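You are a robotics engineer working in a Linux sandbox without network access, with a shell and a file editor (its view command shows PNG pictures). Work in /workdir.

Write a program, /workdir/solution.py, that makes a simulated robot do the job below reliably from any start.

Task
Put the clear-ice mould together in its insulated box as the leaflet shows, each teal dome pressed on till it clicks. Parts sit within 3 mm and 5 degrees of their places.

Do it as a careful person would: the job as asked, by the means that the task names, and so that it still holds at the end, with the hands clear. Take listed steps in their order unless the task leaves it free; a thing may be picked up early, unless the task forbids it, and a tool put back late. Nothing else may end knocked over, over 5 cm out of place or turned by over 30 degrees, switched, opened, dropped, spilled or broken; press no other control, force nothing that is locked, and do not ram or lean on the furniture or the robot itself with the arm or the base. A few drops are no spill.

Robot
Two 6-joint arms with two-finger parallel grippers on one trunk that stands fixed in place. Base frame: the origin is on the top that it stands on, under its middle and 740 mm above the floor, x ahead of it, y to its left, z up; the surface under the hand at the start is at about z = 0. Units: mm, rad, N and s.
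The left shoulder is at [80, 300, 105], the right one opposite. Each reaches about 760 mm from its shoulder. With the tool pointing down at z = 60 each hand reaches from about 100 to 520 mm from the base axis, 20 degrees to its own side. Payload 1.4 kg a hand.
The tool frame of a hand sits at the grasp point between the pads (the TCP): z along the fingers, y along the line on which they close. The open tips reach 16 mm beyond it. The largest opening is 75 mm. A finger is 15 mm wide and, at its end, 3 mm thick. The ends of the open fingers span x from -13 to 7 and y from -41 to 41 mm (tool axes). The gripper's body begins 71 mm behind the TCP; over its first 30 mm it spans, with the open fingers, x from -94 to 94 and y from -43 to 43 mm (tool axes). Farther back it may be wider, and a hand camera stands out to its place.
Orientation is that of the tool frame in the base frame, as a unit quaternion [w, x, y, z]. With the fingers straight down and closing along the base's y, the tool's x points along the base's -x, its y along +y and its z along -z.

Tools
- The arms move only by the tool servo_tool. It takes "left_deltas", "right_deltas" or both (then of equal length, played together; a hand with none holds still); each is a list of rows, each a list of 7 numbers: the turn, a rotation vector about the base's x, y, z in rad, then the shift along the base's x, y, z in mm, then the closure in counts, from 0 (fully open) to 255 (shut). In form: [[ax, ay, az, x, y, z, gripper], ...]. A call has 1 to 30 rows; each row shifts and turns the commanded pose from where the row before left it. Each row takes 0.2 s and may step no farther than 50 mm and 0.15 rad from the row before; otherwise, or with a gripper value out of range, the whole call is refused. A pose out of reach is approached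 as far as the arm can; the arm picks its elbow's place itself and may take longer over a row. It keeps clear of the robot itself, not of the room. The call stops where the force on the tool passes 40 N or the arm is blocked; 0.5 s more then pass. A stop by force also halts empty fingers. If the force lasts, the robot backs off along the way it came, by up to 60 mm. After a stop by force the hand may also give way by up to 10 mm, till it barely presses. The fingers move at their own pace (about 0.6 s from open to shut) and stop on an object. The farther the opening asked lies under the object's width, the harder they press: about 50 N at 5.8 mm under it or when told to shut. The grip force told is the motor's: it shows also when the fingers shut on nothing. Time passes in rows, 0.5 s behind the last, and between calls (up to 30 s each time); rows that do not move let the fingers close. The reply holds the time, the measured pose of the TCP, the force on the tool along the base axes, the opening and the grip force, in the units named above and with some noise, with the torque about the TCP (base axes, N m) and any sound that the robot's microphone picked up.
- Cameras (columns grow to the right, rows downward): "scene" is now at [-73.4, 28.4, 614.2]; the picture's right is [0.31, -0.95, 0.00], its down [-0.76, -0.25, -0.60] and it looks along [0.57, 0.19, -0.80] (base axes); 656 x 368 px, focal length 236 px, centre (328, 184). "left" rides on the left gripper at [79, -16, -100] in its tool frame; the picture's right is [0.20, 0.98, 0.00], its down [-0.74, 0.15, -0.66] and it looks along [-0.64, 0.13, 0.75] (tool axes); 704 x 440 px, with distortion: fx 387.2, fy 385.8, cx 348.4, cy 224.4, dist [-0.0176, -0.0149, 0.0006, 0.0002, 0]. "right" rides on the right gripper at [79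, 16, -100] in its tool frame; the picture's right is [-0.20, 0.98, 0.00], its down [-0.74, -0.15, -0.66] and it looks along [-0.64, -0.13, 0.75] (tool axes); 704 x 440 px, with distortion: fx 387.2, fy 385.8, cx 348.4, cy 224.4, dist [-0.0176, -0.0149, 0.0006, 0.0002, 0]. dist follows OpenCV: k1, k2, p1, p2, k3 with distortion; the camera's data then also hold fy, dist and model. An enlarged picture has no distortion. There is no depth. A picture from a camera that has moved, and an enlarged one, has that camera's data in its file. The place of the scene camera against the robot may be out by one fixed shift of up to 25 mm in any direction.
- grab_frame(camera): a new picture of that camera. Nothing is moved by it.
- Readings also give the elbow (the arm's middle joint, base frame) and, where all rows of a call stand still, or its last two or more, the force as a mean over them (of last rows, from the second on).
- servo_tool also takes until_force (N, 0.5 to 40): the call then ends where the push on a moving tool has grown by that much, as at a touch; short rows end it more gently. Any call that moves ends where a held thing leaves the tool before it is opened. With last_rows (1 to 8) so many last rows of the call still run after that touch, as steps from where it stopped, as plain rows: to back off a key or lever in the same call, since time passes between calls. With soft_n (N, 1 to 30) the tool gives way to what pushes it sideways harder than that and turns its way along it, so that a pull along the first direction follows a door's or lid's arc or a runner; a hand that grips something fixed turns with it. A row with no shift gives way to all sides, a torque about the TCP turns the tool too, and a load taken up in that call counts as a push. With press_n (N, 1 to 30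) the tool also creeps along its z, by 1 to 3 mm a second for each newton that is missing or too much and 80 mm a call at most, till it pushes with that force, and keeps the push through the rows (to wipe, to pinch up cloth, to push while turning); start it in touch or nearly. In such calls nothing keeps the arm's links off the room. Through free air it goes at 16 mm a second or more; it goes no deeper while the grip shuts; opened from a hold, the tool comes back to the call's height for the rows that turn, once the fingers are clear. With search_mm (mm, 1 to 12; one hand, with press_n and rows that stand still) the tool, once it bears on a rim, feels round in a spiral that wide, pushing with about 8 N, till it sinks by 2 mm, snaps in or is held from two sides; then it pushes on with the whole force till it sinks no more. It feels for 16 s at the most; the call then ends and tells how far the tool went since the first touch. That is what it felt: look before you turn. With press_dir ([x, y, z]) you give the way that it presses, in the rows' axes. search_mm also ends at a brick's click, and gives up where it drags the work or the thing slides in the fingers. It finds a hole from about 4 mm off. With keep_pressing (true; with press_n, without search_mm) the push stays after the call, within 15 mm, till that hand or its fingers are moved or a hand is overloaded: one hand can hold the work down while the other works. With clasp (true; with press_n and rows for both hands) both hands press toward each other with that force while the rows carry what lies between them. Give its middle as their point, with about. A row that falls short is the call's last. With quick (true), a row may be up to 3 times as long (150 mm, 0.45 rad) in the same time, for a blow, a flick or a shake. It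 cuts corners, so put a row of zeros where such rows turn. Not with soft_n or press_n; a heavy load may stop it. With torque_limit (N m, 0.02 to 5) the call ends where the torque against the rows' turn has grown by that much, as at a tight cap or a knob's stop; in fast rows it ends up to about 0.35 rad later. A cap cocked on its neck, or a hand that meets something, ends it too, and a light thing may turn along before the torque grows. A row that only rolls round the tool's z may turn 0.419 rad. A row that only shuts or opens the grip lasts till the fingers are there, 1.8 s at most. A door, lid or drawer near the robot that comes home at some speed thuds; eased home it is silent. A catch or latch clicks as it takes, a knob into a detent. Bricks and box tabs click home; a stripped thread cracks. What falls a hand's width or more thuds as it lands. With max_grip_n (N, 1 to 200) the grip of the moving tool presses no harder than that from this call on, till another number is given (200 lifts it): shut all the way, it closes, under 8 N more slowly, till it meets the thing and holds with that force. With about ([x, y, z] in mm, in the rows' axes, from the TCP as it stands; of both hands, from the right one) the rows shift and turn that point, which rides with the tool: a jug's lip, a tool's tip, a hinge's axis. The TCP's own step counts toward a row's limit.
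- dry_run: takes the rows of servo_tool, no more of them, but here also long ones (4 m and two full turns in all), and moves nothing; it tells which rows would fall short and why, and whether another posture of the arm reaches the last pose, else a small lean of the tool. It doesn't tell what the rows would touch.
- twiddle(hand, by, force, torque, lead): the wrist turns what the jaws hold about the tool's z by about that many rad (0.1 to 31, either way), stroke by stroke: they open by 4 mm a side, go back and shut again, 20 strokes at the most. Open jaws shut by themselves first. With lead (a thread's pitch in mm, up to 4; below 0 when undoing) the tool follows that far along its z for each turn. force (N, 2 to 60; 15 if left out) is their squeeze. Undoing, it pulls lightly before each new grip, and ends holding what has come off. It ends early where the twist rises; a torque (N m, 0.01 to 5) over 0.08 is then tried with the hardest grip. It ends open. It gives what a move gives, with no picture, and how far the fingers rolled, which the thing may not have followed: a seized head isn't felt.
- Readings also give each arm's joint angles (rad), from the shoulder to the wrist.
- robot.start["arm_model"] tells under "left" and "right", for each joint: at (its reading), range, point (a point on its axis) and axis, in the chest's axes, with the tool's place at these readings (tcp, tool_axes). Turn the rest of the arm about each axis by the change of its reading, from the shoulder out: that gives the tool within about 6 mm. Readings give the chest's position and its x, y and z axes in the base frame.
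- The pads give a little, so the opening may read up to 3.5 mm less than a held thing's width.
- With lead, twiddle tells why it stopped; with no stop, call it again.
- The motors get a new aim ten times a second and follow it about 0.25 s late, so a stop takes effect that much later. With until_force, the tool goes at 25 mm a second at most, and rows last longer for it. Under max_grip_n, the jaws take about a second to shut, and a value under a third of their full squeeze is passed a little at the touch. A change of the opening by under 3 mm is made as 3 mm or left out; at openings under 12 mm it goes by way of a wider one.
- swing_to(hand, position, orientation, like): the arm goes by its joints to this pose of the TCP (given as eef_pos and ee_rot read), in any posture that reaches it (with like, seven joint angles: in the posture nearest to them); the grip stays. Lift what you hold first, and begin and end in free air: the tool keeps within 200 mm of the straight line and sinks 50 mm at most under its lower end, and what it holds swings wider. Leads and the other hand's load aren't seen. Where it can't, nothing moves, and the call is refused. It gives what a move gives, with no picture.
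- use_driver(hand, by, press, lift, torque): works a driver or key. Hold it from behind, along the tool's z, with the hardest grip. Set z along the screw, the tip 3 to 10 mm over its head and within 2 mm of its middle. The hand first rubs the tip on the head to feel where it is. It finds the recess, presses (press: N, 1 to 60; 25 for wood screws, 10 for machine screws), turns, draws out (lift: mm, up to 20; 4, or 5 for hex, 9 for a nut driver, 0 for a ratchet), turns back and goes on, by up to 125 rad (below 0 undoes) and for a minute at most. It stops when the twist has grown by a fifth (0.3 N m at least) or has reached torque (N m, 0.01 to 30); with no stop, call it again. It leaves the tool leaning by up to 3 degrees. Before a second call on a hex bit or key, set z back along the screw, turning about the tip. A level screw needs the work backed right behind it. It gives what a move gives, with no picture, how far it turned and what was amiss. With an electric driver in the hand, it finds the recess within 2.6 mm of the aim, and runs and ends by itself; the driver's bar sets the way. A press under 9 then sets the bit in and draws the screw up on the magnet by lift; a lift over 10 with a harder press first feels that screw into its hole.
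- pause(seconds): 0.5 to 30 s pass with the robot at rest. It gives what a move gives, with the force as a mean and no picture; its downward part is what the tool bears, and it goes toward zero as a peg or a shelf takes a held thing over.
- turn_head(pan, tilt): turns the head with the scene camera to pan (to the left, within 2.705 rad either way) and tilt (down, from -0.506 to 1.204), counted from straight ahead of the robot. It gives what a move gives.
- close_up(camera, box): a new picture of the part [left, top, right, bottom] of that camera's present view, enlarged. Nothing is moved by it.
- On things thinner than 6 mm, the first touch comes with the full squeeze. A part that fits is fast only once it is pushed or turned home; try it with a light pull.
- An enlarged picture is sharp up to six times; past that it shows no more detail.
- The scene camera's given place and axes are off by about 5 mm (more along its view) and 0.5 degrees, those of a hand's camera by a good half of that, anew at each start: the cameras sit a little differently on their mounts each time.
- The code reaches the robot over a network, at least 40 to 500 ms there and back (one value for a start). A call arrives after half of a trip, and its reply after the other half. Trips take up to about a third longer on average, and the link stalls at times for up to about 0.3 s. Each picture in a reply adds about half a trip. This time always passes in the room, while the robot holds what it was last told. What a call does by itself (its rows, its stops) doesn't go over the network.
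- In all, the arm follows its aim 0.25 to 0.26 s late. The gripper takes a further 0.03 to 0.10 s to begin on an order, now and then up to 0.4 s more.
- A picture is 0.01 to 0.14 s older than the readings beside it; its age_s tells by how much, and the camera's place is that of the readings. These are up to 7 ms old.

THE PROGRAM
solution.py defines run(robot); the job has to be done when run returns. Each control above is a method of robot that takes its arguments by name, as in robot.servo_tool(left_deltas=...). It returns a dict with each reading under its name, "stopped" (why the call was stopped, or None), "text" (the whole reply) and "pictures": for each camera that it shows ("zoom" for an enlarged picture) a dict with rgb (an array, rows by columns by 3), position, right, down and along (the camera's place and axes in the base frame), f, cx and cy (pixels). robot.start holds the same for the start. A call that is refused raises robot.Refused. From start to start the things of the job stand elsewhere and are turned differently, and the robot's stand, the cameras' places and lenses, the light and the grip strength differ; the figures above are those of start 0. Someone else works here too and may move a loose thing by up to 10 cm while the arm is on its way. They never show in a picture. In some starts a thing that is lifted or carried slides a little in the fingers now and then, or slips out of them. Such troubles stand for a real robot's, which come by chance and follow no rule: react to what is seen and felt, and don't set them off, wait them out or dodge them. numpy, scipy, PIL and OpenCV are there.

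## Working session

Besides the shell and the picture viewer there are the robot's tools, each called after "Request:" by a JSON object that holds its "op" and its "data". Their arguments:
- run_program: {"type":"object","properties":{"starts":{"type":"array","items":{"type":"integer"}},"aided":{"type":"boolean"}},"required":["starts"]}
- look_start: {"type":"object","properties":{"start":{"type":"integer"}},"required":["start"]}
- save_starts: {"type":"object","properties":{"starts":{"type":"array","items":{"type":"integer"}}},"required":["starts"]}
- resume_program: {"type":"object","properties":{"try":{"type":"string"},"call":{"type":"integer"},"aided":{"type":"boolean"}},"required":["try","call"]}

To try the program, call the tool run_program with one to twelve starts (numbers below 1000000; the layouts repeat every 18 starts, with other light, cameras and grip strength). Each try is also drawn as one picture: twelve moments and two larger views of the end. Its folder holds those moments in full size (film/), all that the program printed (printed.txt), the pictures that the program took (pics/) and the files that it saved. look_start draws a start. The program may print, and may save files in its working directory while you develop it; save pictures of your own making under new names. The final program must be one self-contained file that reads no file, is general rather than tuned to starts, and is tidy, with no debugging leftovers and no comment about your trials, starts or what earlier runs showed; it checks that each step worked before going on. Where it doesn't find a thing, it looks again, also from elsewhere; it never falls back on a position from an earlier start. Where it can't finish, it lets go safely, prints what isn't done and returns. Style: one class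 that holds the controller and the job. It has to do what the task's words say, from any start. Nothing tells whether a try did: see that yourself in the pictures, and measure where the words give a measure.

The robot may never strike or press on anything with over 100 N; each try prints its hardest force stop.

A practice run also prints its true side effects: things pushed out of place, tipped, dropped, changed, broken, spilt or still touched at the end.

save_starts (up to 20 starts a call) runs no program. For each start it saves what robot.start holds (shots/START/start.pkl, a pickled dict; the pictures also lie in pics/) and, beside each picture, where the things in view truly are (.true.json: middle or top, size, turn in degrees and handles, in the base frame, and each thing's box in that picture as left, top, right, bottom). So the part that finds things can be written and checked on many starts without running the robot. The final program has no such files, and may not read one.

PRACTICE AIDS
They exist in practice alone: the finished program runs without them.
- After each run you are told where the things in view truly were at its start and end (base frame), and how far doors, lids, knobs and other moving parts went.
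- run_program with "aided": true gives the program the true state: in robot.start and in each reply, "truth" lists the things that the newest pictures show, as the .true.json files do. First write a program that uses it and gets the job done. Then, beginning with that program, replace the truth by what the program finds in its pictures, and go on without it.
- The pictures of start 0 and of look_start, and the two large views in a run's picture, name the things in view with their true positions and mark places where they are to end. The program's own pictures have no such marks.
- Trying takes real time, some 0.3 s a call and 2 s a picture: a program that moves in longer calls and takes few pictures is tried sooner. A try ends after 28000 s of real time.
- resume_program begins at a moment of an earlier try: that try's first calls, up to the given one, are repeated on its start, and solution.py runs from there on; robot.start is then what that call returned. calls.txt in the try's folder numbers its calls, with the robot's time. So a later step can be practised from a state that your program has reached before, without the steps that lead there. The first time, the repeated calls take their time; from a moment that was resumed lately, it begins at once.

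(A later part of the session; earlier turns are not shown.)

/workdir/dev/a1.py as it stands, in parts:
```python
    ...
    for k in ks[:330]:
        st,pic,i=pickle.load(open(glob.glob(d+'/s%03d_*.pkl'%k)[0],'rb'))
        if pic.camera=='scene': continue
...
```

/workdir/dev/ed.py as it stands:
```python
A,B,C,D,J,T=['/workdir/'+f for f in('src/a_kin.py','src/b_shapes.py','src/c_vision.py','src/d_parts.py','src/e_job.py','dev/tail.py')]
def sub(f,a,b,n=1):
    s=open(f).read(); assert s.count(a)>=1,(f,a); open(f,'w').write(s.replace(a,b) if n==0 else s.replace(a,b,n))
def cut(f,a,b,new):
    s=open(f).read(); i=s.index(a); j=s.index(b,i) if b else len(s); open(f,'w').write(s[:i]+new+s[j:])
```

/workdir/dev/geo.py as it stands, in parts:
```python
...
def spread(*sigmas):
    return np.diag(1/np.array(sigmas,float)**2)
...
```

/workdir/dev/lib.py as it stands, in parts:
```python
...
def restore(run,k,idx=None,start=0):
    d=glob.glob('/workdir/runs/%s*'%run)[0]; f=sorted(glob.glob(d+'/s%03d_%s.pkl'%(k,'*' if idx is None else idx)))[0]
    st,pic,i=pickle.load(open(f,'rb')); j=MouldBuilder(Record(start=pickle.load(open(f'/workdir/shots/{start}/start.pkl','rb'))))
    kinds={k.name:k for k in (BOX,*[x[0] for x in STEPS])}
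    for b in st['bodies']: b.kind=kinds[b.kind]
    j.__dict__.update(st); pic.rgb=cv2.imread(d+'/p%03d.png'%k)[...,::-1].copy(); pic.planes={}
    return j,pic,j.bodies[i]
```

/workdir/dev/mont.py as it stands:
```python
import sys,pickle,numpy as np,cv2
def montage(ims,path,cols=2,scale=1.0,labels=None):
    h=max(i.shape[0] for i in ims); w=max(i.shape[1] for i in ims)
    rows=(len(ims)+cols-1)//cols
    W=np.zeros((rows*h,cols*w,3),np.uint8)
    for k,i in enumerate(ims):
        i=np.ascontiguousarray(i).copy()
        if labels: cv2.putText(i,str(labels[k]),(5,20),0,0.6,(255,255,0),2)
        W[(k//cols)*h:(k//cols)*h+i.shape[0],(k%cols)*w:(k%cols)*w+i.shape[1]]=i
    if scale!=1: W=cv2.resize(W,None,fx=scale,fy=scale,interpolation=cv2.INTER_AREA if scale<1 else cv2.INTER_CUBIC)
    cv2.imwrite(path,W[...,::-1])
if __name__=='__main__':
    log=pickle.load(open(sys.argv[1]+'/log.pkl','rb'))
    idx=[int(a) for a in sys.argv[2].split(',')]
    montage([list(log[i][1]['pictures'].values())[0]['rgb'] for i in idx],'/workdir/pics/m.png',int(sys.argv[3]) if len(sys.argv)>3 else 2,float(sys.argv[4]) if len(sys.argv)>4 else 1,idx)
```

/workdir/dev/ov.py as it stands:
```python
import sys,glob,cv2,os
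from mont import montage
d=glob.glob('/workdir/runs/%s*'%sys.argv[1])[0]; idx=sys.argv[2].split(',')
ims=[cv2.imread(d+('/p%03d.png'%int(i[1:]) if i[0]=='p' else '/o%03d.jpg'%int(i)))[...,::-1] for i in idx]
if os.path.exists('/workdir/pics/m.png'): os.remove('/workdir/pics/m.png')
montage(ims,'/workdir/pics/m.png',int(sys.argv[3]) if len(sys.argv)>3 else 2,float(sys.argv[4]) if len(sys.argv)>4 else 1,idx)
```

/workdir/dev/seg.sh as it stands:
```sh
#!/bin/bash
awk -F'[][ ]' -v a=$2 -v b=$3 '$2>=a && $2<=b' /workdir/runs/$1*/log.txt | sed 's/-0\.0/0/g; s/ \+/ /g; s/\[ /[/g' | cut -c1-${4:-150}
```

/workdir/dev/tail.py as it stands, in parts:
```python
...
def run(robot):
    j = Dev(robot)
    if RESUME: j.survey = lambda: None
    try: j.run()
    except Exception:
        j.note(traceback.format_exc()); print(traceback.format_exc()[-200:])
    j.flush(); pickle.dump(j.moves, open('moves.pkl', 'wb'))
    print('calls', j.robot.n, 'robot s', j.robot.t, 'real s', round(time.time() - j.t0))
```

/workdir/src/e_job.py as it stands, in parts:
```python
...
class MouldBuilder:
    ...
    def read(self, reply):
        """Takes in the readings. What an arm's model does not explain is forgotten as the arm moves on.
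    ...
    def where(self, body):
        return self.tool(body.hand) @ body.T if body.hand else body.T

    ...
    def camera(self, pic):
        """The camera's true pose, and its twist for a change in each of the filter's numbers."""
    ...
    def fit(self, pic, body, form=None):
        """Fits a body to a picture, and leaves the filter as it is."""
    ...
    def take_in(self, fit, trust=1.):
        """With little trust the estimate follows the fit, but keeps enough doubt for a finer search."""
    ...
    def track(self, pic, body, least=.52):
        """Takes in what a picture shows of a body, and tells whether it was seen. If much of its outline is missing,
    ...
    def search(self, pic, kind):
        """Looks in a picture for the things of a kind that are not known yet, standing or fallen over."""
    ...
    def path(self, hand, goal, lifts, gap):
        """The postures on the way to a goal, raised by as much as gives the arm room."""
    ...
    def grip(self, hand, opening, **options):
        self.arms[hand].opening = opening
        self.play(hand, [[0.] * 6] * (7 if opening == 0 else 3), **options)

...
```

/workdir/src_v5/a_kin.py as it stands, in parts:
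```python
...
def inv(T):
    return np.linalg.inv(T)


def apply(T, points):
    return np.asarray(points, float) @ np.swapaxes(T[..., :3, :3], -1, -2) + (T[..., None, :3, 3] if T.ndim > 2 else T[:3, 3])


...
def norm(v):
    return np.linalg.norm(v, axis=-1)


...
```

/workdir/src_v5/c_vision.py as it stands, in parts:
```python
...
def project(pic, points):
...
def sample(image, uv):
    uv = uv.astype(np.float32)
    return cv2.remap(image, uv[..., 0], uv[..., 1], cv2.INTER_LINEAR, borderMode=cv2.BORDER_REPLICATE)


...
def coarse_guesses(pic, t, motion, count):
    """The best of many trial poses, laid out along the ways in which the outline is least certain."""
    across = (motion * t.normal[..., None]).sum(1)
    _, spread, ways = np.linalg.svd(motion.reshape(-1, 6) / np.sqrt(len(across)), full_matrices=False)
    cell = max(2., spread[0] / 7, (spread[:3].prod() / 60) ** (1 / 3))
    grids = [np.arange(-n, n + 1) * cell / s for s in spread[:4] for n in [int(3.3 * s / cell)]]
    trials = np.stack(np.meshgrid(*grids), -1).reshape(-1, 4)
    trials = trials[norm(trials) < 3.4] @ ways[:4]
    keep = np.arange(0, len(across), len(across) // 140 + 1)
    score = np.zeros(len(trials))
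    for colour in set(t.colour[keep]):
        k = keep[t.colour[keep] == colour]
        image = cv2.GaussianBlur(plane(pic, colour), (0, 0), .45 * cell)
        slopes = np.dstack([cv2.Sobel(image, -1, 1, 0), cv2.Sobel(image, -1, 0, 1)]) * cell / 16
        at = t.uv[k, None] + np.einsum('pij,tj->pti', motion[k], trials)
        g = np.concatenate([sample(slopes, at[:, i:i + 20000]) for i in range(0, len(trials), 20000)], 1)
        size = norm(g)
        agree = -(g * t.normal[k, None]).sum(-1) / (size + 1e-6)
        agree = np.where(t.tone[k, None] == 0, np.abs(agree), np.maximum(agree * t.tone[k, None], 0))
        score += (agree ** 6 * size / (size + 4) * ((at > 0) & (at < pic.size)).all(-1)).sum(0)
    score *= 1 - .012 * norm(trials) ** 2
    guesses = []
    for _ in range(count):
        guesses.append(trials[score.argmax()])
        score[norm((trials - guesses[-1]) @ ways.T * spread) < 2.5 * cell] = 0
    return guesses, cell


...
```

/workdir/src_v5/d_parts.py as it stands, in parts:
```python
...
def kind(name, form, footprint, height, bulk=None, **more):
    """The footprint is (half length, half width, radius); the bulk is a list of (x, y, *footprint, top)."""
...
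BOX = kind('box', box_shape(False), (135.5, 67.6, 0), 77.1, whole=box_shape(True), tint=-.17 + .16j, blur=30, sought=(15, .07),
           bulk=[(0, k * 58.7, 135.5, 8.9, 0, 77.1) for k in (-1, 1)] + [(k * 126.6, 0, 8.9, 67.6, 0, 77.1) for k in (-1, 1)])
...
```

```bash
cd /workdir; ls runs/021_start49; cat runs/021_start49/printed.txt | tail -20; tail -8 runs/021_start49/calls.txt | cut -c1-250; tail -15 runs/021_start49/log.txt | cut -c1-170
```

```text
calls.txt
clutter6.npy
film
film.png
log.txt
o001.jpg
o002.jpg
o003.jpg
o004.jpg
o005.jpg
p001.png
p002.png
p003.png
p004.png
p005.png
p006.png
pics
printed.txt
s003_102.pkl
s004_102.pkl
s005_102.pkl
s006_102.pkl
solution.py
6 10.0 s close_up
7 19.4 s servo_tool
8 19.7 s grab_frame
9 25.1 s servo_tool
10 25.4 s grab_frame
11 31.1 s servo_tool
12 36.3 s servo_tool
13 36.6 s grab_frame
[8 19]   o004 right box  OK 0.80 223 of 278 u2 0.1 d [ 0.3  0.2 -0.3] [-0.6  1.3  0.9] (458.0 102.5 0.0|-0.0 -0.0 90.0)
[9 25]     move r 4 z 208.4 e [-0.3  1.  -1.1] eq [ 4  1  2 -3 -4  1] F [-3 -1 -1] gap 74.9 
[10 25]   o005 right fingers held OK 0.87 95 of 109 u2 0.1 d [ 0. -0. -0.] [-0.  0. -0.] 
[10 25]   o005 right box trial 0.80 hits 258 of 324 (458.1 102.1 -0.0|-0.0 -0.0 90.0)
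[10 25]   FOUND (458.1 102.1 -0.0|-0.0 -0.0 90.0)
[10 25]   o005 right box trial 0.79 hits 257 of 324 (458.1 101.7 -0.0|-0.0 -0.0 90.0)
[10 25]   FOUND (458.1 101.7 -0.0|-0.0 -0.0 90.0)
[10 25]   o005 right box trial 0.79 hits 256 of 326 (457.9 101.5 -0.0|-0.0 -0.0 90.0)
[10 25]   FOUND (457.9 101.5 -0.0|-0.0 -0.0 90.0)
[10 25]   o005 right box  OK 0.82 218 of 265 u2 0.2 d [ 0.  0. -0.] [-0.1  0.3  0.1] (457.9 101.8 -0.0|-0.0 -0.0 90.0)
[11 31]     move r 20 z 200.3 e [-3.2 -1.5  1.9] eq [ -2  -4  -4   2 -18   2] F [1 0 1] gap 74.9 
[12 36]     move l 21 z 209.1 e [ 0.5 -2.3 -0.4] eq [-3  3  0 -4 -7 -3] F [0 0 2] gap 74.9 
[13 36]   o006 left fingers held OK 0.93 105 of 113 u2 2.0 d [ 0.1  0.  -0. ] [ 0.3 -0.2 -0.8] 
[13 36]   o006 left box trial 0.86 hits 285 of 330 (463.7 102.1 0.0|-0.0 -0.0 89.8)
[13 36]   FOUND (463.7 102.1 0.0|-0.0 -0.0 89.8)
```

```bash
cd /workdir; for s in 36 40 42 44 46 50 51 52 53 61 63; do dev/sum.sh 021_start$s | grep -E "^==|-F@|nopick|False|NOTE|SLIP|!None|!Stop|detour|:$|end@|thud|Error" | cut -c1-220; done
```

```text
== 021_start36
145 short l30: LOWER-F@184 (0.2 -0.3 0|0.1)
267 cup r21: nopick
531 vent l36: (0 0.1 0|0.5) end@564 909s
== 021_start40
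380 dome l24: PRESS-F@408 (0.1 -0.1 0.2|0.3)
509 vent l18: nopick
518 vent l33: fallen (0.2 0 -0.1|0.4) end@549 878s
== 021_start42
468 vent l30: (-0.1 0 0|0.2) end@494 803s
== 021_start44
438 vent l33: (0.1 0.1 -0.1|0.3) end@468 874s
== 021_start46
31 long l33: !stopped in row 5 (left hand): the held thing left the tool; t SLIP 44 (396.9 357.3 77.9|-0.0 -0.4 13.1) False unseen
338 cup l24: !stopped in row 5 (left hand): the held thing left the tool; t SLIP 349 (338.1 -111.8 70.6|-0.4 0.6 -0.5) False unseen
546 vent l27: (-0.2 -0.1 0|0.7) end@573 914s
== 021_start50
328 dome r30: nopick
458 vent l24: (-0.2 -0.3 0.1|0.7) end@496 962s
== 021_start51
423 vent l21: nopick
509 vent l21: (-0.4 -0.3 0.1|0.2) end@547 877s
== 021_start52
274 dome r27: nopick
434 vent l30: (-0.2 -0.3 0.1|0.7) end@463 756s
== 021_start53
241 cup r33: !stopped in row 5 (right hand): the held thing left the tool;  SLIP 253 (561.0 -90.2 71.0|0.3 -0.1 0.3) False unseen
510 vent l30: (0 0 0|0.6) end@539 1056s
== 021_start61
131 short l3: detour
438 vent l45: detour fallen
470 vent l33: fallen (-0.2 -0.2 -0.1|0.3) end@499 1071s
== 021_start63
156 deck l3: False (0.6 0 3.0|3.3)
247 cup r24: nopick
485 vent r30: detour fallen
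517 vent l27: fallen nopick
526 vent l30: fallen nopick
533 vent l9: fallen LOWER-F@550 LOWER-F@564 LOWER-F@599
637 vent l45: fallen (-0.1 -0.2 0|0.3) end@668 1267s
```

```bash
cd /workdir/dev; wc -c ../runs/021_start49/printed.txt; ls -la --time-style=full-iso ../runs/021_start49 | awk '{print $5,$7,$9}' | tail -22; cat > h1.py <<'E'
from lib import *
import resource,faulthandler; faulthandler.dump_traceback_later(100,exit=True)
j,pic,b=restore('021_start49',6)
for trust in (1e-4,1e-3,0):
    t=time.time(); fit=j.fit(pic,j.box,BOX.whole); print(trust,fit.share,fit.hits,time.time()-t,resource.getrusage(0).ru_maxrss//1024,'MB',flush=True)
    if fit.share: j.take_in(fit,trust)
print(j.track(pic,j.box))
E
(ulimit -v 6000000; python3 h1.py)
```

```text
0 ../runs/021_start49/printed.txt
933248 02:54:21.785292583 clutter6.npy
4096 02:55:21.479439349 film
1134859 00:00:00.000000000 film.png
2431 02:55:02.879438564 log.txt
45533 02:54:02.321628401 o001.jpg
53355 02:54:15.903436583 o002.jpg
40449 02:54:34.141913821 o003.jpg
71577 02:54:46.809026111 o004.jpg
72176 02:55:00.856442748 o005.jpg
395251 02:54:02.191436004 p001.png
421823 02:54:02.335436011 p002.png
262216 02:54:15.919436583 p003.png
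468749 02:54:34.171437353 p004.png
472383 02:54:46.843437888 p005.png
412481 02:55:00.903438481 p006.png
4096 02:55:00.802647800 pics
0 02:54:01.299435967 printed.txt
96912 02:54:15.923040730 s003_102.pkl
97137 02:54:34.222301298 s004_102.pkl
97137 02:54:46.915001867 s005_102.pkl
97137 02:55:00.966675907 s006_102.pkl
88853 02:54:00.770982702 solution.py
0.0001 0.8636363636363636 285 0.7699899673461914 304 MB
0.001 0.84472049689441 272 2.319370746612549 815 MB
0 0.8567073170731707 281 0.24461054801940918 815 MB
True
```

```bash
cd /workdir/dev; python3 - <<'E'
from ed import *
sub(C,"cell = max(2., spread[0] / 7, (spread[:3].prod() / 60) ** (1 / 3))","cell = max(2., spread[0] / 7, (spread[:3].prod() / 60) ** (1 / 3), (spread[:4].prod() / 40) ** (1 / 4))")
cut(C,"        at = t.uv[k, None] + np.einsum('pij,tj->pti'","    score *= 1 - .012","""        for i in range(0, len(trials), 2000):
            at = t.uv[k, None] + np.einsum('pij,tj->pti', motion[k], trials[i:i + 2000])
            g = sample(slopes, at)
            size = norm(g)
            agree = -(g * t.normal[k, None]).sum(-1) / (size + 1e-6)
            agree = np.where(t.tone[k, None] == 0, np.abs(agree), np.maximum(agree * t.tone[k, None], 0))
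            score[i:i + 2000] += (agree ** 6 * size / (size + 4) * ((at > 0) & (at < pic.size)).all(-1)).sum(0)
""")
sub(T,"'real s', round(time.time() - j.t0))","'real s', round(time.time() - j.t0), 'MB', __import__('resource').getrusage(0).ru_maxrss // 1024)")
E
python3 h1.py; ./seg.sh 021_start46 36 62 150 | grep -v "scene box"
```

```text
0.0001 0.8636363636363636 285 0.6062395572662354 128 MB
0.001 0.84 273 0.651505708694458 132 MB
0 0.8628048780487805 283 0.26792430877685547 132 MB
True
[36 63] o024 left long baffle OK 0.82 138 of 169 u2 0.3 d [0.1 -0. 0.1] [0.7 0.2 -0.4] (395.7 356.7 6.0|0.1 0.0 13.1)
[37 65] move l 4 z 57.4 e [-0.9 0.5 0.3] eq [0 -1 -1 5 3 -1] F [0 0 1] gap 26.1 
[38 66] move l 1 z 58.3 e [1. 0.4 0.6] eq [0 -1 1 -5 1 0] F [0 0 0] gap 26.1 
[39 67] move l 1 z 58.3 e [0.5 0.3 0.3] eq [0 0 0 -2 2 0] F [0 0 -1] gap 26.1 
[40 68] move l 1 z 58.4 e [0.7 0.1 0.4] eq [1 0 0 -3 -2 0] F [1 0 0] gap 26.1 
[41 69] move l 1 z 58.1 e [0.2 0.3 -0. ] eq [0 0 0 -2 2 1] F [1 0 -1] gap 26.1 
[42 71] grip 0 gap 3.0 dz -0.1
[42 71] TAKE_HOLD True
[43 73] move l 4 (392.7 356.7 21.8|0.1 0.6 13.1) e [-2.4 -0.2 -1.9] eq [0 1 3 6 0 0] F [0 1 -2] gap 3.0 
[44 74] !! servo_tool stopped in row 5 (left hand): the held thing left the tool; the commanded pose is now the measured one stopped in row 5 (left ha
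[44 74] NOTE SLIP 44 (396.9 357.3 77.9|0 -0.4 13.1)
[45 76] move l 5 z 190.8 e [1.1 0.1 0.9] eq [0 1 -3 -2 0 0] F [-1 -1 -1] gap 0.0 
[46 76] o025 left box OK 0.71/0.71 37 of 52 u2 0.4 d [-0. -0.1 -0. ] [0.5 -1.4 -0.2] (458.4 105.7 0.5|0.1 0.0 89.9)
[46 76] o025 left long baffle FAIL 0.00/0.47 0 of 34 
[48 81] move l 11 z 200.3 e [0.7 -0.3 1.6] eq [-1 -3 -4 1 -4 0] F [2 0 0] gap 0.0 
[49 81] o026 scene long baffle FAIL 0.00/0.36 0 of 335 
[50 86] move l 20 z 110.9 e [-0.1 -1.4 1.9] eq [-2 -7 4 -6 -2 1] F [-2 2 0] gap 74.9 
[51 86] o027 left box OK 0.86 280 of 324 u2 0.1 d [0.1 -0. 0. ] [-0.2 0.4 -0.1] (458.3 105.6 0.6|0.1 0.1 89.9)
[51 86] o027 left long baffle FAIL 0.00/0.54 0 of 295 
[52 92] move l 20 z 198.5 e [1. -0.5 -0.2] eq [-5 2 -1 1 0 3] F [0 1 0] gap 74.9 
[54 100] move r 28 z 107.1 e [-1.2 5. 4.3] eq [2 -3 -8 -5 19 -3] F [-1 -2 -1] gap 74.9 
[55 100] o028 right box OK 0.82 210 of 255 u2 1.5 d [-0.2 0.1 -0.2] [0.4 0.1 1.8] (458.3 105.7 0.6|0.1 0.1 89.9)
[55 100] o028 right long baffle FAIL 0.00/0.54 0 of 291 
[55 100] SEATED False unseen
[56 108] move r 28 z 199.9 e [-1.5 0.6 0.6] eq [-1 -3 -1 4 -5 0] F [0 0 1] gap 74.9 
[58 108] o029 scene long baffle trial 0.74 hits 176 of 238 (391.4 358.6 5.9|0 0 12.9)
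[58 108] o029 scene long baffle trial 0.79 hits 186 of 235 (387.7 358.2 5.9|0.0 0 12.9)
[59 108] o030 scene long baffle trial 0.33 hits 77 of 232 (410.8 287.0 6.0|0.0 0 12.9)
[60 108] o031 scene long baffle trial 0.12 hits 23 of 199 (421.6 248.3 6.0|0.0 0.0 12.7)
[60 108] PLAN long baffle left tilt 33 grip [-20. 0. 42.] cost 2.0 (387.4 392.6 6.0|0.0 0.1 12.9) -> (489.3 105.6 16.5|0.1 0.1 89.9)
[62 112] move l 11 z 128.1 e [0.4 -0.2 1. ] eq [0 1 -5 4 -2 0] F [-1 1 2] gap 26.4 
```

```bash
cd /workdir/dev; grep "long baffle trial\|FOUND\|PLAN" ../runs/021_start46/log.txt | sed -n '/\[6[1-9]\|\[[7-9][0-9] /p' | head -8 | cut -c1-130; python3 ov.py 021_start46 29,p29 2 1.0; grep -h "left the tool" ../runs/0*/log.txt | cut -c1-60 | wc -l; grep "NOTE SLIP" ../runs/0*/log.txt | sed 's/..\/runs\///' | cut -c1-120
```

```text
[95 159]   o042 scene long baffle trial 0.71 hits 166 of 233 (396.7 359.8 6.0|-0.0 0.0 13.0)
[95 159]   o042 scene long baffle trial 0.69 hits 165 of 239 (394.7 359.8 6.0|-0.0 -0.0 13.0)
[96 159]   o043 scene long baffle trial 0.20 hits 47 of 235 (388.4 387.7 5.9|0.0 -0.0 13.1)
[97 159]   o044 scene long baffle trial 0.37 hits 85 of 231 (412.7 287.3 6.0|-0.0 0.0 12.9)
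[98 159]   o045 scene long baffle trial 0.10 hits 20 of 200 (421.8 248.3 6.0|0.0 0.0 12.7)
8
013_start2/log.txt:[367 564] NOTE SLIP 367 (369.5 -4.5 188.4|5.9 -7.8 -2.8)
018_start2/log.txt:[357 590] NOTE SLIP 357 (380.8 19.9 221.9|-7.8 -14.8 -14.9)
018_start6/log.txt:[403 690] NOTE SLIP 403 (363.3 -77.2 167.4|-8.5 -5.1 6.2)
019_start20/log.txt:[345 531] NOTE SLIP 345 (307.9 -62.1 73.1|-0.2 -0.4 -0.3)
019_start33/log.txt:[291 506] NOTE SLIP 291 (506.2 -126.2 230.7|-0.3 -13.8 36.4)
021_start46/log.txt:[44 74] NOTE SLIP 44 (396.9 357.3 77.9|-0.0 -0.4 13.1)
021_start46/log.txt:[349 536] NOTE SLIP 349 (338.1 -111.8 70.6|-0.4 0.6 -0.5)
021_start53/log.txt:[253 462] NOTE SLIP 253 (561.0 -90.2 71.0|0.3 -0.1 0.3)
```

View /workdir/pics/m.png

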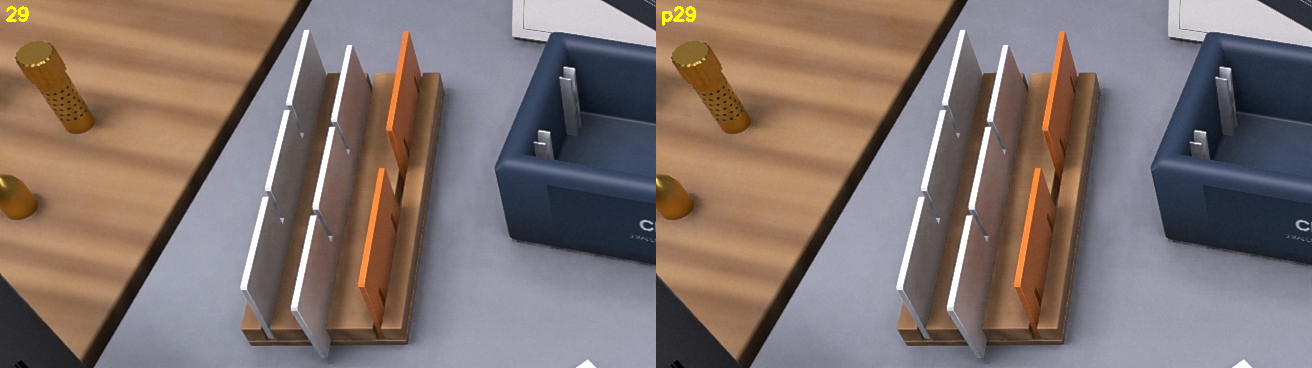

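```bash
cd /workdir/dev; ./seg.sh 021_start63 485 566 135 | grep -v "trial\|scene \(deck\|dome\|box\|cup\)\|t \(deck\|box\|cup\) " | cut -c1-125
```

```text
[485 850] o141 scene vent OK 1.00 66 of 66 u2 0.3 d [0. 0.7 0. ] [0.3 -0.6 -0.6] (407.9 79.2 108.3|-0.5 -0.1 90.3)
[485 850] SEATED True (-0.1 0.2 0|0.6)
[485 850] PLAN vent right tilt 30 grip [0. -0. 15.] cost 11.5 (33.1 -81.5 25.0|180.0 0 -171.0) -> (242.0 216.6 17.7|180.0 68.
[485 850] NOTE detour
[485 850] NOTE fallen
[486 850] o142 scene long baffle FAIL 0.00 0 of 3 
[486 850] o142 scene long baffle FAIL 0.00 0 of 5 
[488 891] move r 44 z 86.3 e [-1. 0. -0.5] eq [-1 -4 1 -6 7 0] F [0 1 2] gap 39.8 
[489 891] o143 right vent OK 0.96 51 of 55 u2 1.0 d [-0.2 0.2 0. ] [2.2 3.1 -1. ] (32.1 -79.9 25.0|180.0 0 -171.1)
[490 894] move r 6 z 45.7 e [-0.2 -0.5 -1. ] eq [0 2 1 -2 3 -4] F [-1 -1 1] gap 39.8 
[491 894] o144 right vent OK 0.94 61 of 68 u2 0.2 d [-0.1 0.1 0. ] [0.6 -0.1 -0.1] (31.7 -80.3 25.0|180.0 0 -171.1)
[492 896] move r 4 z 19.3 e [0.1 0.4 -0.3] eq [-3 -3 2 -5 2 7] F [0 -1 1] gap 39.8 
[493 900] grip 0 gap 16.4 dz -0.3
[493 900] TAKE_HOLD True
[494 902] move r 4 (31.6 -79.5 43.6|179.7 0 -171.0) e [-0.4 0.3 0.6] eq [1 0 -3 3 0 -1] F [-1 0 0] gap 16.4 
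[495 903] move r 5 (17.8 -89.0 94.2|179.3 0.1 -171.1) e [-0.6 0.5 1.5] eq [4 -5 -1 0 -5 -3] F [1 0 -1] gap 16.4 
[497 914] move r 43 (238.3 212.4 47.7|-133.6 -59.0 39.4) e [-1.1 0. -0.2] eq [1 -3 7 -6 1 -2] F [0 0 0] gap 16.4 
[498 914] o145 right long baffle FAIL 0.00 0 of 0 
[498 914] o145 right long baffle FAIL 0.00 0 of 0 
[498 914] o145 right vent held OK 0.88 37 of 46 u2 0.4 d [0.2 0.1 0. ] [0.7 -0.1 0.5] (238.3 214.4 50.9|-132.9 -59.4 39.1)
[499 917] move r 6 (242.7 216.4 27.3|-133.8 -58.6 39.1) e [0.8 -1.5 -1.1] eq [-2 -1 4 1 -1 -1] F [0 0 1] gap 16.4 
[500 918] move r 1 (242.6 217.7 28.7|-133.3 -58.9 38.8) e [-0.8 -0.3 -1.2] eq [1 2 -1 3 0 1] F [1 1 -1] gap 16.4 
[501 919] move r 1 (242.8 218.7 28.7|-133.1 -59.1 38.7) e [-0.3 0.7 -0.2] eq [1 1 0 -3 -2 0] F [0 0 0] gap 16.4 
[502 919] o146 right long baffle FAIL 0.00 0 of 0 
[502 919] o146 right long baffle FAIL 0.00 0 of 0 
[502 919] o146 right vent held OK 0.85 34 of 45 u2 0.2 d [-0. 0. -0.] [0. -0.1 0.1] (243.3 218.6 29.2|-133.2 -59.2 38.6)
[503 921] move r 1 (242.9 218.3 29.1|-133.0 -59.0 38.6) e [0.4 -0.1 0. ] eq [-1 0 0 0 2 2] F [0 0 0] gap 16.4 
[504 921] o147 right long baffle FAIL 0.00 0 of 0 
[504 921] o147 right long baffle FAIL 0.00 0 of 0 
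[504 921] o147 right vent held OK 0.80 32 of 45 u2 0.0 d [-0. 0. -0.] [0. -0. 0.1] (242.6 218.5 29.1|-132.9 -59.0 38.5)
[505 923] move r 4 (242.1 217.3 19.3|-133.9 -58.0 39.3) e [-0.4 0.7 2.7] eq [2 -5 -1 0 -2 -1] F [-1 -1 3] gap 16.4 
[506 924] move r 1 (242.1 217.5 19.2|-133.9 -58.1 39.3) e [0.2 0.5 2.5] eq [0 -5 1 -2 0 0] F [-2 -1 2] gap 16.4 
[507 925] move r 1 (241.8 217.5 19.4|-134.1 -58.1 39.5) e [-1.1 1.1 1.7] eq [1 -3 2 -5 3 -2] F [-1 -4 1] gap 16.4 
[508 926] move r 1 (241.8 217.6 19.3|-133.9 -58.0 39.4) e [0.1 0.5 2.6] eq [0 -5 0 -1 2 -1] F [-1 -2 2] gap 16.4 
[509 927] move r 1 (241.8 217.6 19.2|-133.9 -58.0 39.4) e [0.1 0.4 2.5] eq [0 -5 0 0 0 0] F [0 -2 2] gap 16.4 
[509 927] LOWER True
[509 927] PUT True
[510 928] move r 1 z 22.4 e [0.8 0.2 0.8] eq [-1 -1 -2 0 0 1] F [-1 -1 0] gap 16.4 
[511 930] grip 32 gap 32.4 dz 0.1
[512 931] move r 4 z 44.4 e [0.9 0.6 -0.4] eq [-1 0 5 -10 -1 -1] F [0 1 -1] gap 32.4 
[513 933] move r 4 z 88.9 e [0.7 0.2 0.5] eq [0 -3 4 -7 -3 -2] F [0 0 -1] gap 32.4 
[513 933] LET_GO None
[515 941] move r 30 z 196.3 e [-0.6 0.4 -0.2] eq [-1 1 -1 4 -2 -3] F [0 1 0] gap 32.4 
[517 941] FOUND (246.7 212.1 2.3|0.0 60.0 108.7)
[517 941] PLAN vent left tilt 27 grip [0. 0. 19.] cost 2.2 (246.7 212.1 2.3|0.0 60.0 108.7) -> (401.8 156.7 112.9|0 0.2 90.4)
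[517 941] NOTE fallen
[520 958] move l 30 z 92.0 e [0. -0.1 2.6] eq [0 -16 0 0 -1 0] F [0 1 1] gap 39.8 
[521 958] o150 left vent FAIL 0.46/0.53 17 of 43 u2 0.2 d [0.9 0. -0.5] [-0.4 -0.2 -0.5] 
[522 960] move l 1 z 89.9 e [-0.1 0.1 0.4] eq [1 -5 2 -1 0 0] F [0 0 1] gap 39.8 
[522 960] TAKE_HOLD False
[524 967] move l 30 z 191.8 e [-0.2 1. 1.1] eq [-1 -1 -3 -2 7 5] F [0 1 1] gap 39.8 
[526 967] FOUND (246.7 212.1 2.3|0.0 60.0 109.1)
[526 967] PLAN vent left tilt 30 grip [0. 0. 19.] cost 3.7 (246.7 212.1 2.3|0.0 60.0 109.1) -> (403.5 157.0 113.2|0 0.2 90.3)
[526 967] NOTE fallen
[528 980] move l 19 z 88.3 e [-0.8 0.9 -0.4] eq [0 -7 1 1 9 -3] F [0 0 1] gap 39.8 
[529 980] o153 left vent FAIL 0.33/0.27 19 of 63 u2 1.9 d [1.1 -0. -0.6] [-0.6 3.9 -1.4] 
[530 982] move l 1 z 88.8 e [-0.5 0.2 -0.1] eq [-1 -6 1 1 4 4] F [-2 0 -1] gap 39.8 
[530 982] TAKE_HOLD False
[531 987] move l 19 z 191.7 e [-0.4 0.8 1.1] eq [1 -3 -1 -3 3 0] F [0 -1 1] gap 39.8 
[533 987] FOUND (246.6 212.1 2.3|0.0 60.0 108.9)
[533 987] PLAN vent left tilt 9 grip [0. 0. 19.] cost 6.1 (246.6 212.1 2.3|0.0 60.0 108.9) -> (403.6 157.0 113.2|0 0.2 90.3)
[533 987] NOTE fallen
[535 1001] move l 26 z 93.5 e [-0.2 -0. 1. ] eq [1 -8 1 -1 -1 2] F [-1 0 1] gap 39.8 
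[536 1001] o156 left vent OK 0.55/0.54 23 of 48 u2 0.2 d [1.3 0. -0.8] [-0.3 0.3 -0.5] (246.6 211.5 2.3|0.0 60.0 107.4)
[537 1004] move l 6 z 51.3 e [0.6 0.4 0.8] eq [3 2 -5 5 0 -1] F [0 0 1] gap 39.8 
[538 1004] o157 left vent OK 0.67/0.71 26 of 46 u2 0.2 d [1.4 -0. -0.8] [0.3 0.4 0.2] (246.1 211.7 2.2|0.0 60.0 105.8)
[539 1006] move l 4 z 23.3 e [0.4 -0.1 0.8] eq [0 -2 -2 2 1 -1] F [-1 0 1] gap 39.8 
[540 1010] grip 0 gap 16.8 dz -2.0
[540 1010] TAKE_HOLD True
[541 1011] move l 3 (244.6 211.2 18.3|-0.5 60.3 104.9) e [-0.4 0.7 0.1] eq [2 -8 6 -3 0 1] F [0 0 -2] gap 16.8 
[542 1013] move l 4 (244.9 214.7 71.5|-0.9 60.5 104.4) e [1.4 -0.9 1.4] eq [0 -4 -2 -4 -1 0] F [0 -1 -1] gap 16.8 
[543 1018] move l 20 (395.6 153.7 144.7|-2.8 1.2 42.5) e [-1.2 0.2 -0.8] eq [1 -7 2 1 -15 -5] F [0 1 1] gap 16.8 
[544 1018] o158 left dome OK 0.89 24 of 27 u2 0.1 d [0. 0. 0.] [-0.1 0. -0.1] (403.5 156.9 88.2|0 0.1 90.2)
[544 1018] o158 left vent held WIDE 0.41/0.74 35 of 54 u2 3.9 d [0. 17.9 0. ] [-6.6 0.1 1.7] (390.3 149.3 146.6|-2.9 19.0 41.
[545 1023] move l 17 (402.6 157.7 126.5|-3.1 1.1 42.5) e [-0.1 0.7 -1.4] eq [2 -2 -2 2 -14 5] F [-1 1 1] gap 16.8 
[546 1023] o159 left dome OK 0.76 25 of 40 u2 0.6 d [0.1 0.1 -0. ] [0.1 -0.1 -0. ] (403.5 156.9 88.2|0.0 0.2 90.2)
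[546 1023] o159 left vent held OK 0.79 37 of 56 u2 0.1 d [-0.1 0.2 -0. ] [0.1 -0.1 -0.1] (402.8 157.2 126.2|-3.3 1.2 42.4)
[547 1026] move l 5 (403.9 156.8 122.8|-2.6 0.5 42.3) e [0.2 0.4 8.6] eq [0 -23 2 -7 12 -4] F [0 2 4] gap 16.8 
[548 1028] move l 4 (404.8 156.7 124.2|-2.3 -0.6 42.2) e [-0.2 0.5 10.4] eq [-1 -22 -2 3 18 4] F [-2 2 6] gap 16.6 
[549 1030] move l 4 (405.2 155.9 123.2|-2.4 -0.6 42.1) e [-0.4 0.2 9.4] eq [0 -30 0 -5 0 -2] F [-4 2 10] gap 16.6 push 4
[550 1031] move l 4 (404.7 155.6 121.1|-2.3 0.1 42.3) e [-1. 0.6 7.1] eq [0 -26 -5 7 -14 7] F [-3 4 15] gap 16.6 push 8
[550 1031] LOWER False
[551 1033] move l 2 (401.8 159.3 136.8|-3.8 0.2 42.2) e [-0.5 1.5 1.8] eq [1 -6 4 6 4 -5] F [0 -1 0] gap 16.8 
[552 1033] o160 left dome OK 0.68/0.72 23 of 40 u2 1.8 d [0.3 0.1 0. ] [0.3 -1.3 0.2] (404.0 157.3 88.2|0.1 0.2 90.5)
[552 1033] o160 left vent held OK 0.82 37 of 54 u2 0.1 d [0.1 -0.2 0. ] [0.2 0.1 -0.1] (401.6 159.5 134.9|-3.6 0.0 42.2)
[553 1035] move l 1 (404.0 156.8 131.6|-3.7 0.1 41.9) e [0.5 -0.8 0.2] eq [0 -5 0 -9 -7 -10] F [-2 0 1] gap 16.8 
[554 1036] move l 1 (403.4 157.7 128.9|-2.6 0 41.9) e [-0.2 0.2 -1. ] eq [0 0 1 1 -4 -1] F [-1 1 0] gap 16.8 
[555 1036] o161 left dome OK 0.74/0.82 25 of 37 u2 0.6 d [0. -0. -0.] [0.1 -0.1 0.1] (404.1 157.4 88.3|0.2 0.2 90.6)
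[555 1036] o161 left vent held OK 0.80 37 of 55 u2 0.2 d [-0. 0.1 -0. ] [-0.2 0. 0.2] (403.4 157.2 128.8|-2.7 0.1 41.9)
[556 1038] move l 1 (402.4 158.4 129.4|-1.8 0.0 41.9) e [-0.7 0.5 -0.9] eq [0 0 -1 9 -7 0] F [0 1 -1] gap 16.8 
[557 1039] move l 1 (404.0 157.0 129.9|-2.2 -0.1 41.7) e [0.8 -0.8 -0.9] eq [1 0 -1 -8 -6 -7] F [-1 -1 0] gap 16.8 
[558 1040] move l 1 (402.8 158.5 130.1|-1.1 -0.2 41.6) e [-0.6 0.6 -0.5] eq [0 0 1 8 -2 -3] F [0 0 0] gap 16.8 
[559 1041] move l 1 (403.3 157.8 130.2|-1.6 -0.2 41.6) e [-0.1 -0.1 -0.4] eq [0 0 0 -1 -3 2] F [0 0 0] gap 16.8 
[560 1041] o162 left dome OK 0.66/0.76 23 of 40 u2 0.2 d [-0. -0. -0.] [0.1 -0. 0. ] (404.1 157.4 88.3|0.1 0.1 90.6)
[560 1041] o162 left vent held OK 0.80 38 of 56 u2 0.1 d [0. 0.1 0. ] [-0.1 0. 0. ] (403.1 157.8 129.9|-1.4 -0.1 41.6)
[561 1044] move l 6 (403.6 156.9 124.3|0.0 -0.6 41.4) e [-0.7 -0. 9.4] eq [-2 -26 1 0 8 -3] F [-3 3 4] gap 16.6 
[562 1046] move l 4 (404.0 155.9 125.6|0.3 -1.5 41.1) e [-0.7 -0.2 11.5] eq [-3 -28 -1 2 14 0] F [-3 2 6] gap 16.6 
[563 1048] move l 5 (404.1 155.1 124.4|0.3 -1.3 41.0) e [-0.8 0.5 10.2] eq [-1 -35 0 -4 -4 -2] F [-4 2 12] gap 16.6 push 4
[564 1049] move l 4 (403.6 154.6 122.2|0.3 -0.8 41.3) e [-1.2 0.6 8.2] eq [-1 -27 -6 11 -10 12] F [-4 3 16] gap 16.6 push 8
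[564 1049] LOWER False
[565 1051] move l 3 (403.3 154.0 135.7|-5.0 0.3 41.9) e [0.6 -2.4 0.9] eq [-3 1 -4 -10 3 2] F [0 -1 -2] gap 16.8 
[566 1051] o163 left dome OK 0.70/0.80 23 of 38 u2 1.4 d [0.2 0.4 0. ] [0.5 -1. 0. ] (403.9 156.8 88.1|0.0 0.5 90.4)
[566 1051] o163 left vent held OK 0.79 36 of 55 u2 0.0 d [0.1 0.2 0. ] [0.1 0. -0.2] (403.2 154.6 134.8|-4.8 0.6 42.0)
```

```bash
cd /workdir/dev; cat ov.py | head -20; cat > z1.py <<'E'
import sys,cv2,numpy as np,glob
from lib import *
run=sys.argv[1]; d=glob.glob('/workdir/runs/%s*'%run)[0]; ims=[]; h=int(sys.argv[3]) if len(sys.argv)>3 else 55
for k in map(int,sys.argv[2].split(',')):
    f=sorted(glob.glob(d+'/s%03d_*.pkl'%k),key=lambda f:int(f.split('_')[-1][:-4]))[-1]; j,pic,b=restore(run,k,int(f.split('_')[-1][:-4]))
    uv=project(pic,apply(inv(j.camera(pic)[0])@j.where(b),[(0,0,b.kind.height/2)]))[0]; col=[]
    for name in ('p%03d.png','o%03d.jpg'):
        im=cv2.copyMakeBorder(cv2.imread(d+'/'+name%k),h,h,h,h,0); x,y=np.clip(uv,0,pic.size-1).astype(int); col.append(cv2.resize(im[y:y+2*h,x:x+2*h],(220,220),interpolation=cv2.INTER_CUBIC))
    im=np.vstack(col); cv2.putText(im,str(k),(2,14),0,.5,(0,255,255),1); ims.append(im)
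cv2.imwrite('/workdir/pics/m.png',np.hstack(ims))
E
python3 z1.py 021_start63 150,153,156,157,158,159,160
```

```text
import sys,glob,cv2,os
from mont import montage
d=glob.glob('/workdir/runs/%s*'%sys.argv[1])[0]; idx=sys.argv[2].split(',')
ims=[cv2.imread(d+('/p%03d.png'%int(i[1:]) if i[0]=='p' else '/o%03d.jpg'%int(i)))[...,::-1] for i in idx]
if os.path.exists('/workdir/pics/m.png'): os.remove('/workdir/pics/m.png')
montage(ims,'/workdir/pics/m.png',int(sys.argv[3]) if len(sys.argv)>3 else 2,float(sys.argv[4]) if len(sys.argv)>4 else 1,idx)
```

View /workdir/pics/m.png

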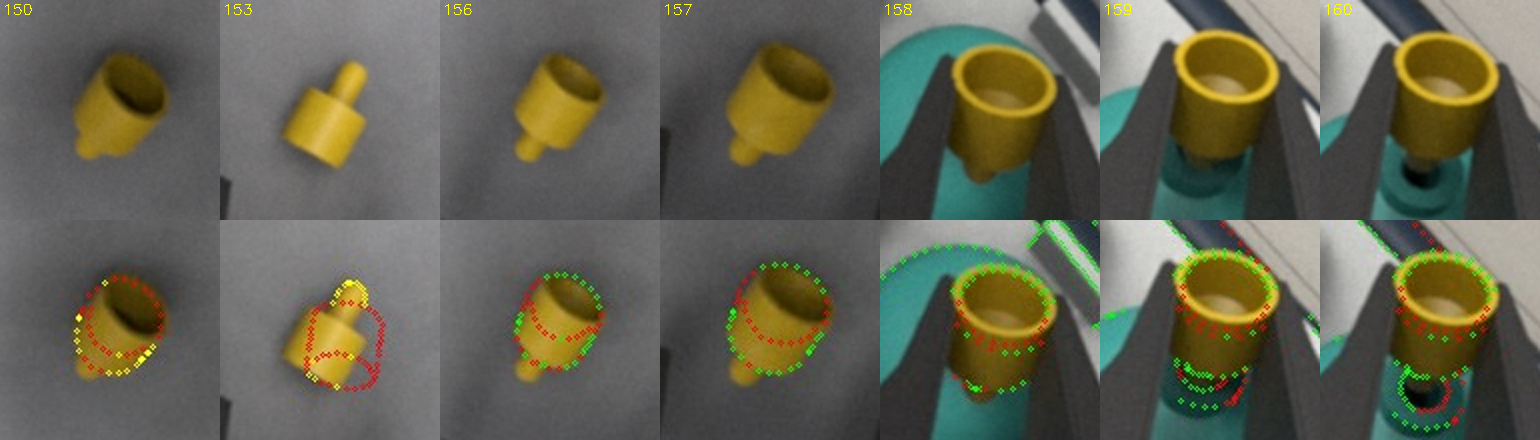

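```bash
cd /workdir/dev; ./seg.sh 021_start63 516 517 120 | grep -v "0.00 hits" | awk '{print $3,$7,$9,$11,$12,$13,$14,$15,$16,$17}' | sort -k2 -r | head -8; echo; for r in 019_start25 019_start27 019_start45 021_start61 021_start40 021_start63; do echo $r $(grep -E "(left|right) vent +(OK|FAIL|WIDE)" ../runs/$r/log.txt | grep -vE "\) *$|xx" | awk '{print $6$7}' | tr '\n' ' ') '|' $(grep -E "(left|right) vent +(OK|WIDE)" ../runs/$r/log.txt | grep -E " [0-9]?[0-9]\.[0-9]\||-0\.[0-9]\|" | awk '{print $7}' | tr '\n' ' '); done; ./seg.sh 021_start40 509 518 130 | grep -v "trial 0.[0-6]\|deck\|box"; python3 z1.py 021_start63 149 150
```

```text
FOUND 60.0        
PLAN 27 [0. 19.] cost 2.2 (246.7 212.1 2.3|0.0 60.0
o148 0.78 49 72 (246.9 212.0 2.3|0.0 60.0 109.8) 
o148 0.78 48 71 (246.7 212.1 2.3|0.0 60.0 108.7) 
o148 0.72 45 72 (246.9 212.0 2.3|0 60.0 107.0) 
o148 0.70 51 77 (242.9 209.4 9.0|1.2 90.0 91.6) 
o148 0.52 45 80 (242.6 245.4 9.0|179.7 90.0 90.2) 
o148 0.45 23 53 (256.6 231.6 2.3|0 60.0 -162.4) 

019_start25 | 0.98 0.87 0.93 0.90 0.91 0.91 0.95 0.92
019_start27 | 0.94 0.88 0.95 0.86 0.73/0.73 0.77 1.00 1.00 0.96 1.00
019_start45 | 0.92 0.91 1.00 0.95 0.85 0.83 0.93 0.91 0.96 0.92
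021_start61 | 0.99 0.95 0.96 0.95 0.96 0.96 0.99 0.96
021_start40 FAIL0.00/0.00 | 0.94 0.99 0.99 0.97 0.96 0.99 0.99
021_start63 FAIL0.46/0.53 FAIL0.33/0.27 | 0.90 0.90 0.91 0.92 0.96 0.94 0.55/0.54 0.67/0.71 0.87 0.93
[509 808] o135 scene cup OK 0.78 42 of 50 u2 1.7 d [0.1 0.1 0. ] [0.3 0. 0.1] (454.4 153.3 59.6|0.0 0.3 89.9)
[509 808] o135 scene dome OK 0.88 70 of 83 u2 1.3 d [-0.1 -0.1 0. ] [0.2 0.1 0.1] (454.4 153.5 87.7|-0.1 0.2 89.9)
[509 808] o135 scene vent OK 0.99 70 of 71 u2 0.6 d [-0.1 0.2 0. ] [0.1 0.1 0.1] (454.4 153.5 112.8|0.1 0.3 89.9)
[509 808] SEATED True (-0.1 -0.1 0.0|0.3)
[509 808] PLAN vent left tilt 18 grip [0. 0. 19.] cost 1.8 (215.0 298.9 0|0 0.0 180.0) -> (453.2 231.0 112.6|-0.1 0.1 89.9)
[510 808] o136 scene cup OK 0.82 38 of 43 u2 0.9 d [0.1 0.1 -0. ] [0.3 -0.9 0.1] (454.1 231.2 59.6|0 0.1 89.9)
[510 808] o136 scene dome OK 0.92 101 of 117 u2 0.1 d [0. -0.1 0. ] [0.1 -0. -0. ] (454.1 231.4 87.6|0 0.1 89.9)
[511 816] move l 27 z 101.1 e [-1. 1.1 2.5] eq [9 -5 -7 12 -2 -8] F [0 0 0] gap 39.8 
[512 816] o137 left vent OK 0.96 74 of 79 u2 0.4 d [0. 0. -0.] [-0.1 1. -0.5] (215.1 298.1 -0.1|0.0 0.0 -180.0)
[513 819] move l 6 z 59.0 e [0.8 -0.9 2.1] eq [-5 -4 -6 3 0 10] F [-1 0 0] gap 39.8 
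[514 819] o138 left vent FAIL 0.00/0.00 0 of 84 
[515 820] move l 3 z 98.1 e [-1.1 0.2 -0.3] eq [2 -2 2 3 -1 -2] F [0 0 0] gap 39.8 
[515 820] TAKE_HOLD False
[516 827] move l 27 z 191.7 e [-1.1 -1.5 0.8] eq [-1 -6 1 5 3 5] F [1 -1 1] gap 39.8 
[518 827] o139 scene vent trial 0.94 hits 68 of 79 (185.5 242.0 9.0|-3.6 90.0 58.5)
[518 827] o139 scene vent trial 0.94 hits 67 of 76 (185.5 242.0 9.0|165.8 90.0 -131.2)
[518 827] o139 scene vent trial 0.95 hits 69 of 78 (185.6 242.1 9.0|-0.9 90.0 61.4)
[518 827] FOUND (185.6 242.1 9.0|-0.9 90.0 61.4)
[518 827] PLAN vent left tilt 33 grip [0. 0. 19.] cost 4.0 (185.6 242.1 9.0|-0.9 90.0 61.4) -> (454.1 231.4 112.7|-0.1 0.1 89.9)
[518 827] NOTE fallen
```

```bash
cd /workdir/dev; cat > s1.py <<'E'
from lib import *
import re
for d in sorted(glob.glob('/workdir/runs/0*')):
    if not os.path.exists(d+'/log.txt'): continue
    L=open(d+'/log.txt').read().split('\n')
    for i,l in enumerate(L):
        if 'NOTE SLIP' in l:
            plan=[x for x in L[:i] if 'PLAN' in x][-1]; stop=[x for x in L[:i] if '!!' in x][-1]; nxt=[x for x in L[i:] if 'FOUND' in x][:1]
            hold=[x for x in L[:i] if 'TAKE_HOLD' in x][-1]
            print(os.path.basename(d),re.sub(r' grip.*cost \S+','',plan)[:75].split('->')[0],'|',hold[:10],l[:10],re.search(r'row \d+',stop)[0],l.split('(')[1].split('|')[0],'| found',nxt[0].split('FOUND')[1] if nxt else '', re.findall(r'heard[^/]*',stop))
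E
python3 s1.py
```

```text
013_start2 [354 540] PLAN dome right tilt 45 (314.6 -72.5 -0.2|-0.0 -0.0 0.0)  | [364 558]  [367 564]  row 7 369.5 -4.5 188.4 | found  []
018_start2 [342 564] PLAN dome left tilt 15 (315.3 -72.3 -0.2|-0.0 -0.0 0.0)  | [354 584]  [357 590]  row 9 380.8 19.9 221.9 | found  (358.7 -70.0 -0.1|-0.1 -0.0 0.0) ['heard: thud ']
018_start6 [391 664] PLAN vent left tilt 30 (321.0 -122.5 -0.1|-0.0 -0.0 0.0)  | [400 685]  [403 690]  row 5 363.3 -77.2 167.4 | found  (312.5 -99.9 9.0|-175.8 90.0 -58.8) ['heard: thud ']
019_start20 [333 511] PLAN dome left tilt 15 (316.3 -62.0 -0.2|-0.0 -0.0 0.0)  | [342 527]  [345 531]  row 1 307.9 -62.1 73.1 | found  (308.7 -61.5 -0.2|-0.0 -0.0 0.0) []
019_start33 [280 484] PLAN dome right tilt 27 (559.3 -221.4 -0.1|-0.0 -0.0 0.0)  | [288 500]  [291 506]  row 9 506.2 -126.2 230.7 | found  ['heard: thud ']
021_start46 [31 46] PLAN long baffle left tilt 33 (395.4 357.6 6.0|0.0 0.0 12.9)  | [42 71] TA [44 74] NO row 5 396.9 357.3 77.9 | found  (339.3 307.8 6.0|0.0 0.0 -167.0) []
021_start46 [338 515] PLAN cup left tilt 24 (345.6 -123.3 -0.3|0.0 0.1 0.0)  | [347 532]  [349 536]  row 5 338.1 -111.8 70.6 | found  (336.4 -135.5 -0.4|0.0 0.1 0.0) []
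021_start53 [241 435] PLAN cup right tilt 33 (577.0 -77.6 -0.2|-0.0 0.1 -0.0)  | [251 458]  [253 462]  row 5 561.0 -90.2 71.0 | found  (574.0 -80.9 -0.2|0.0 0.1 0.0) []
```

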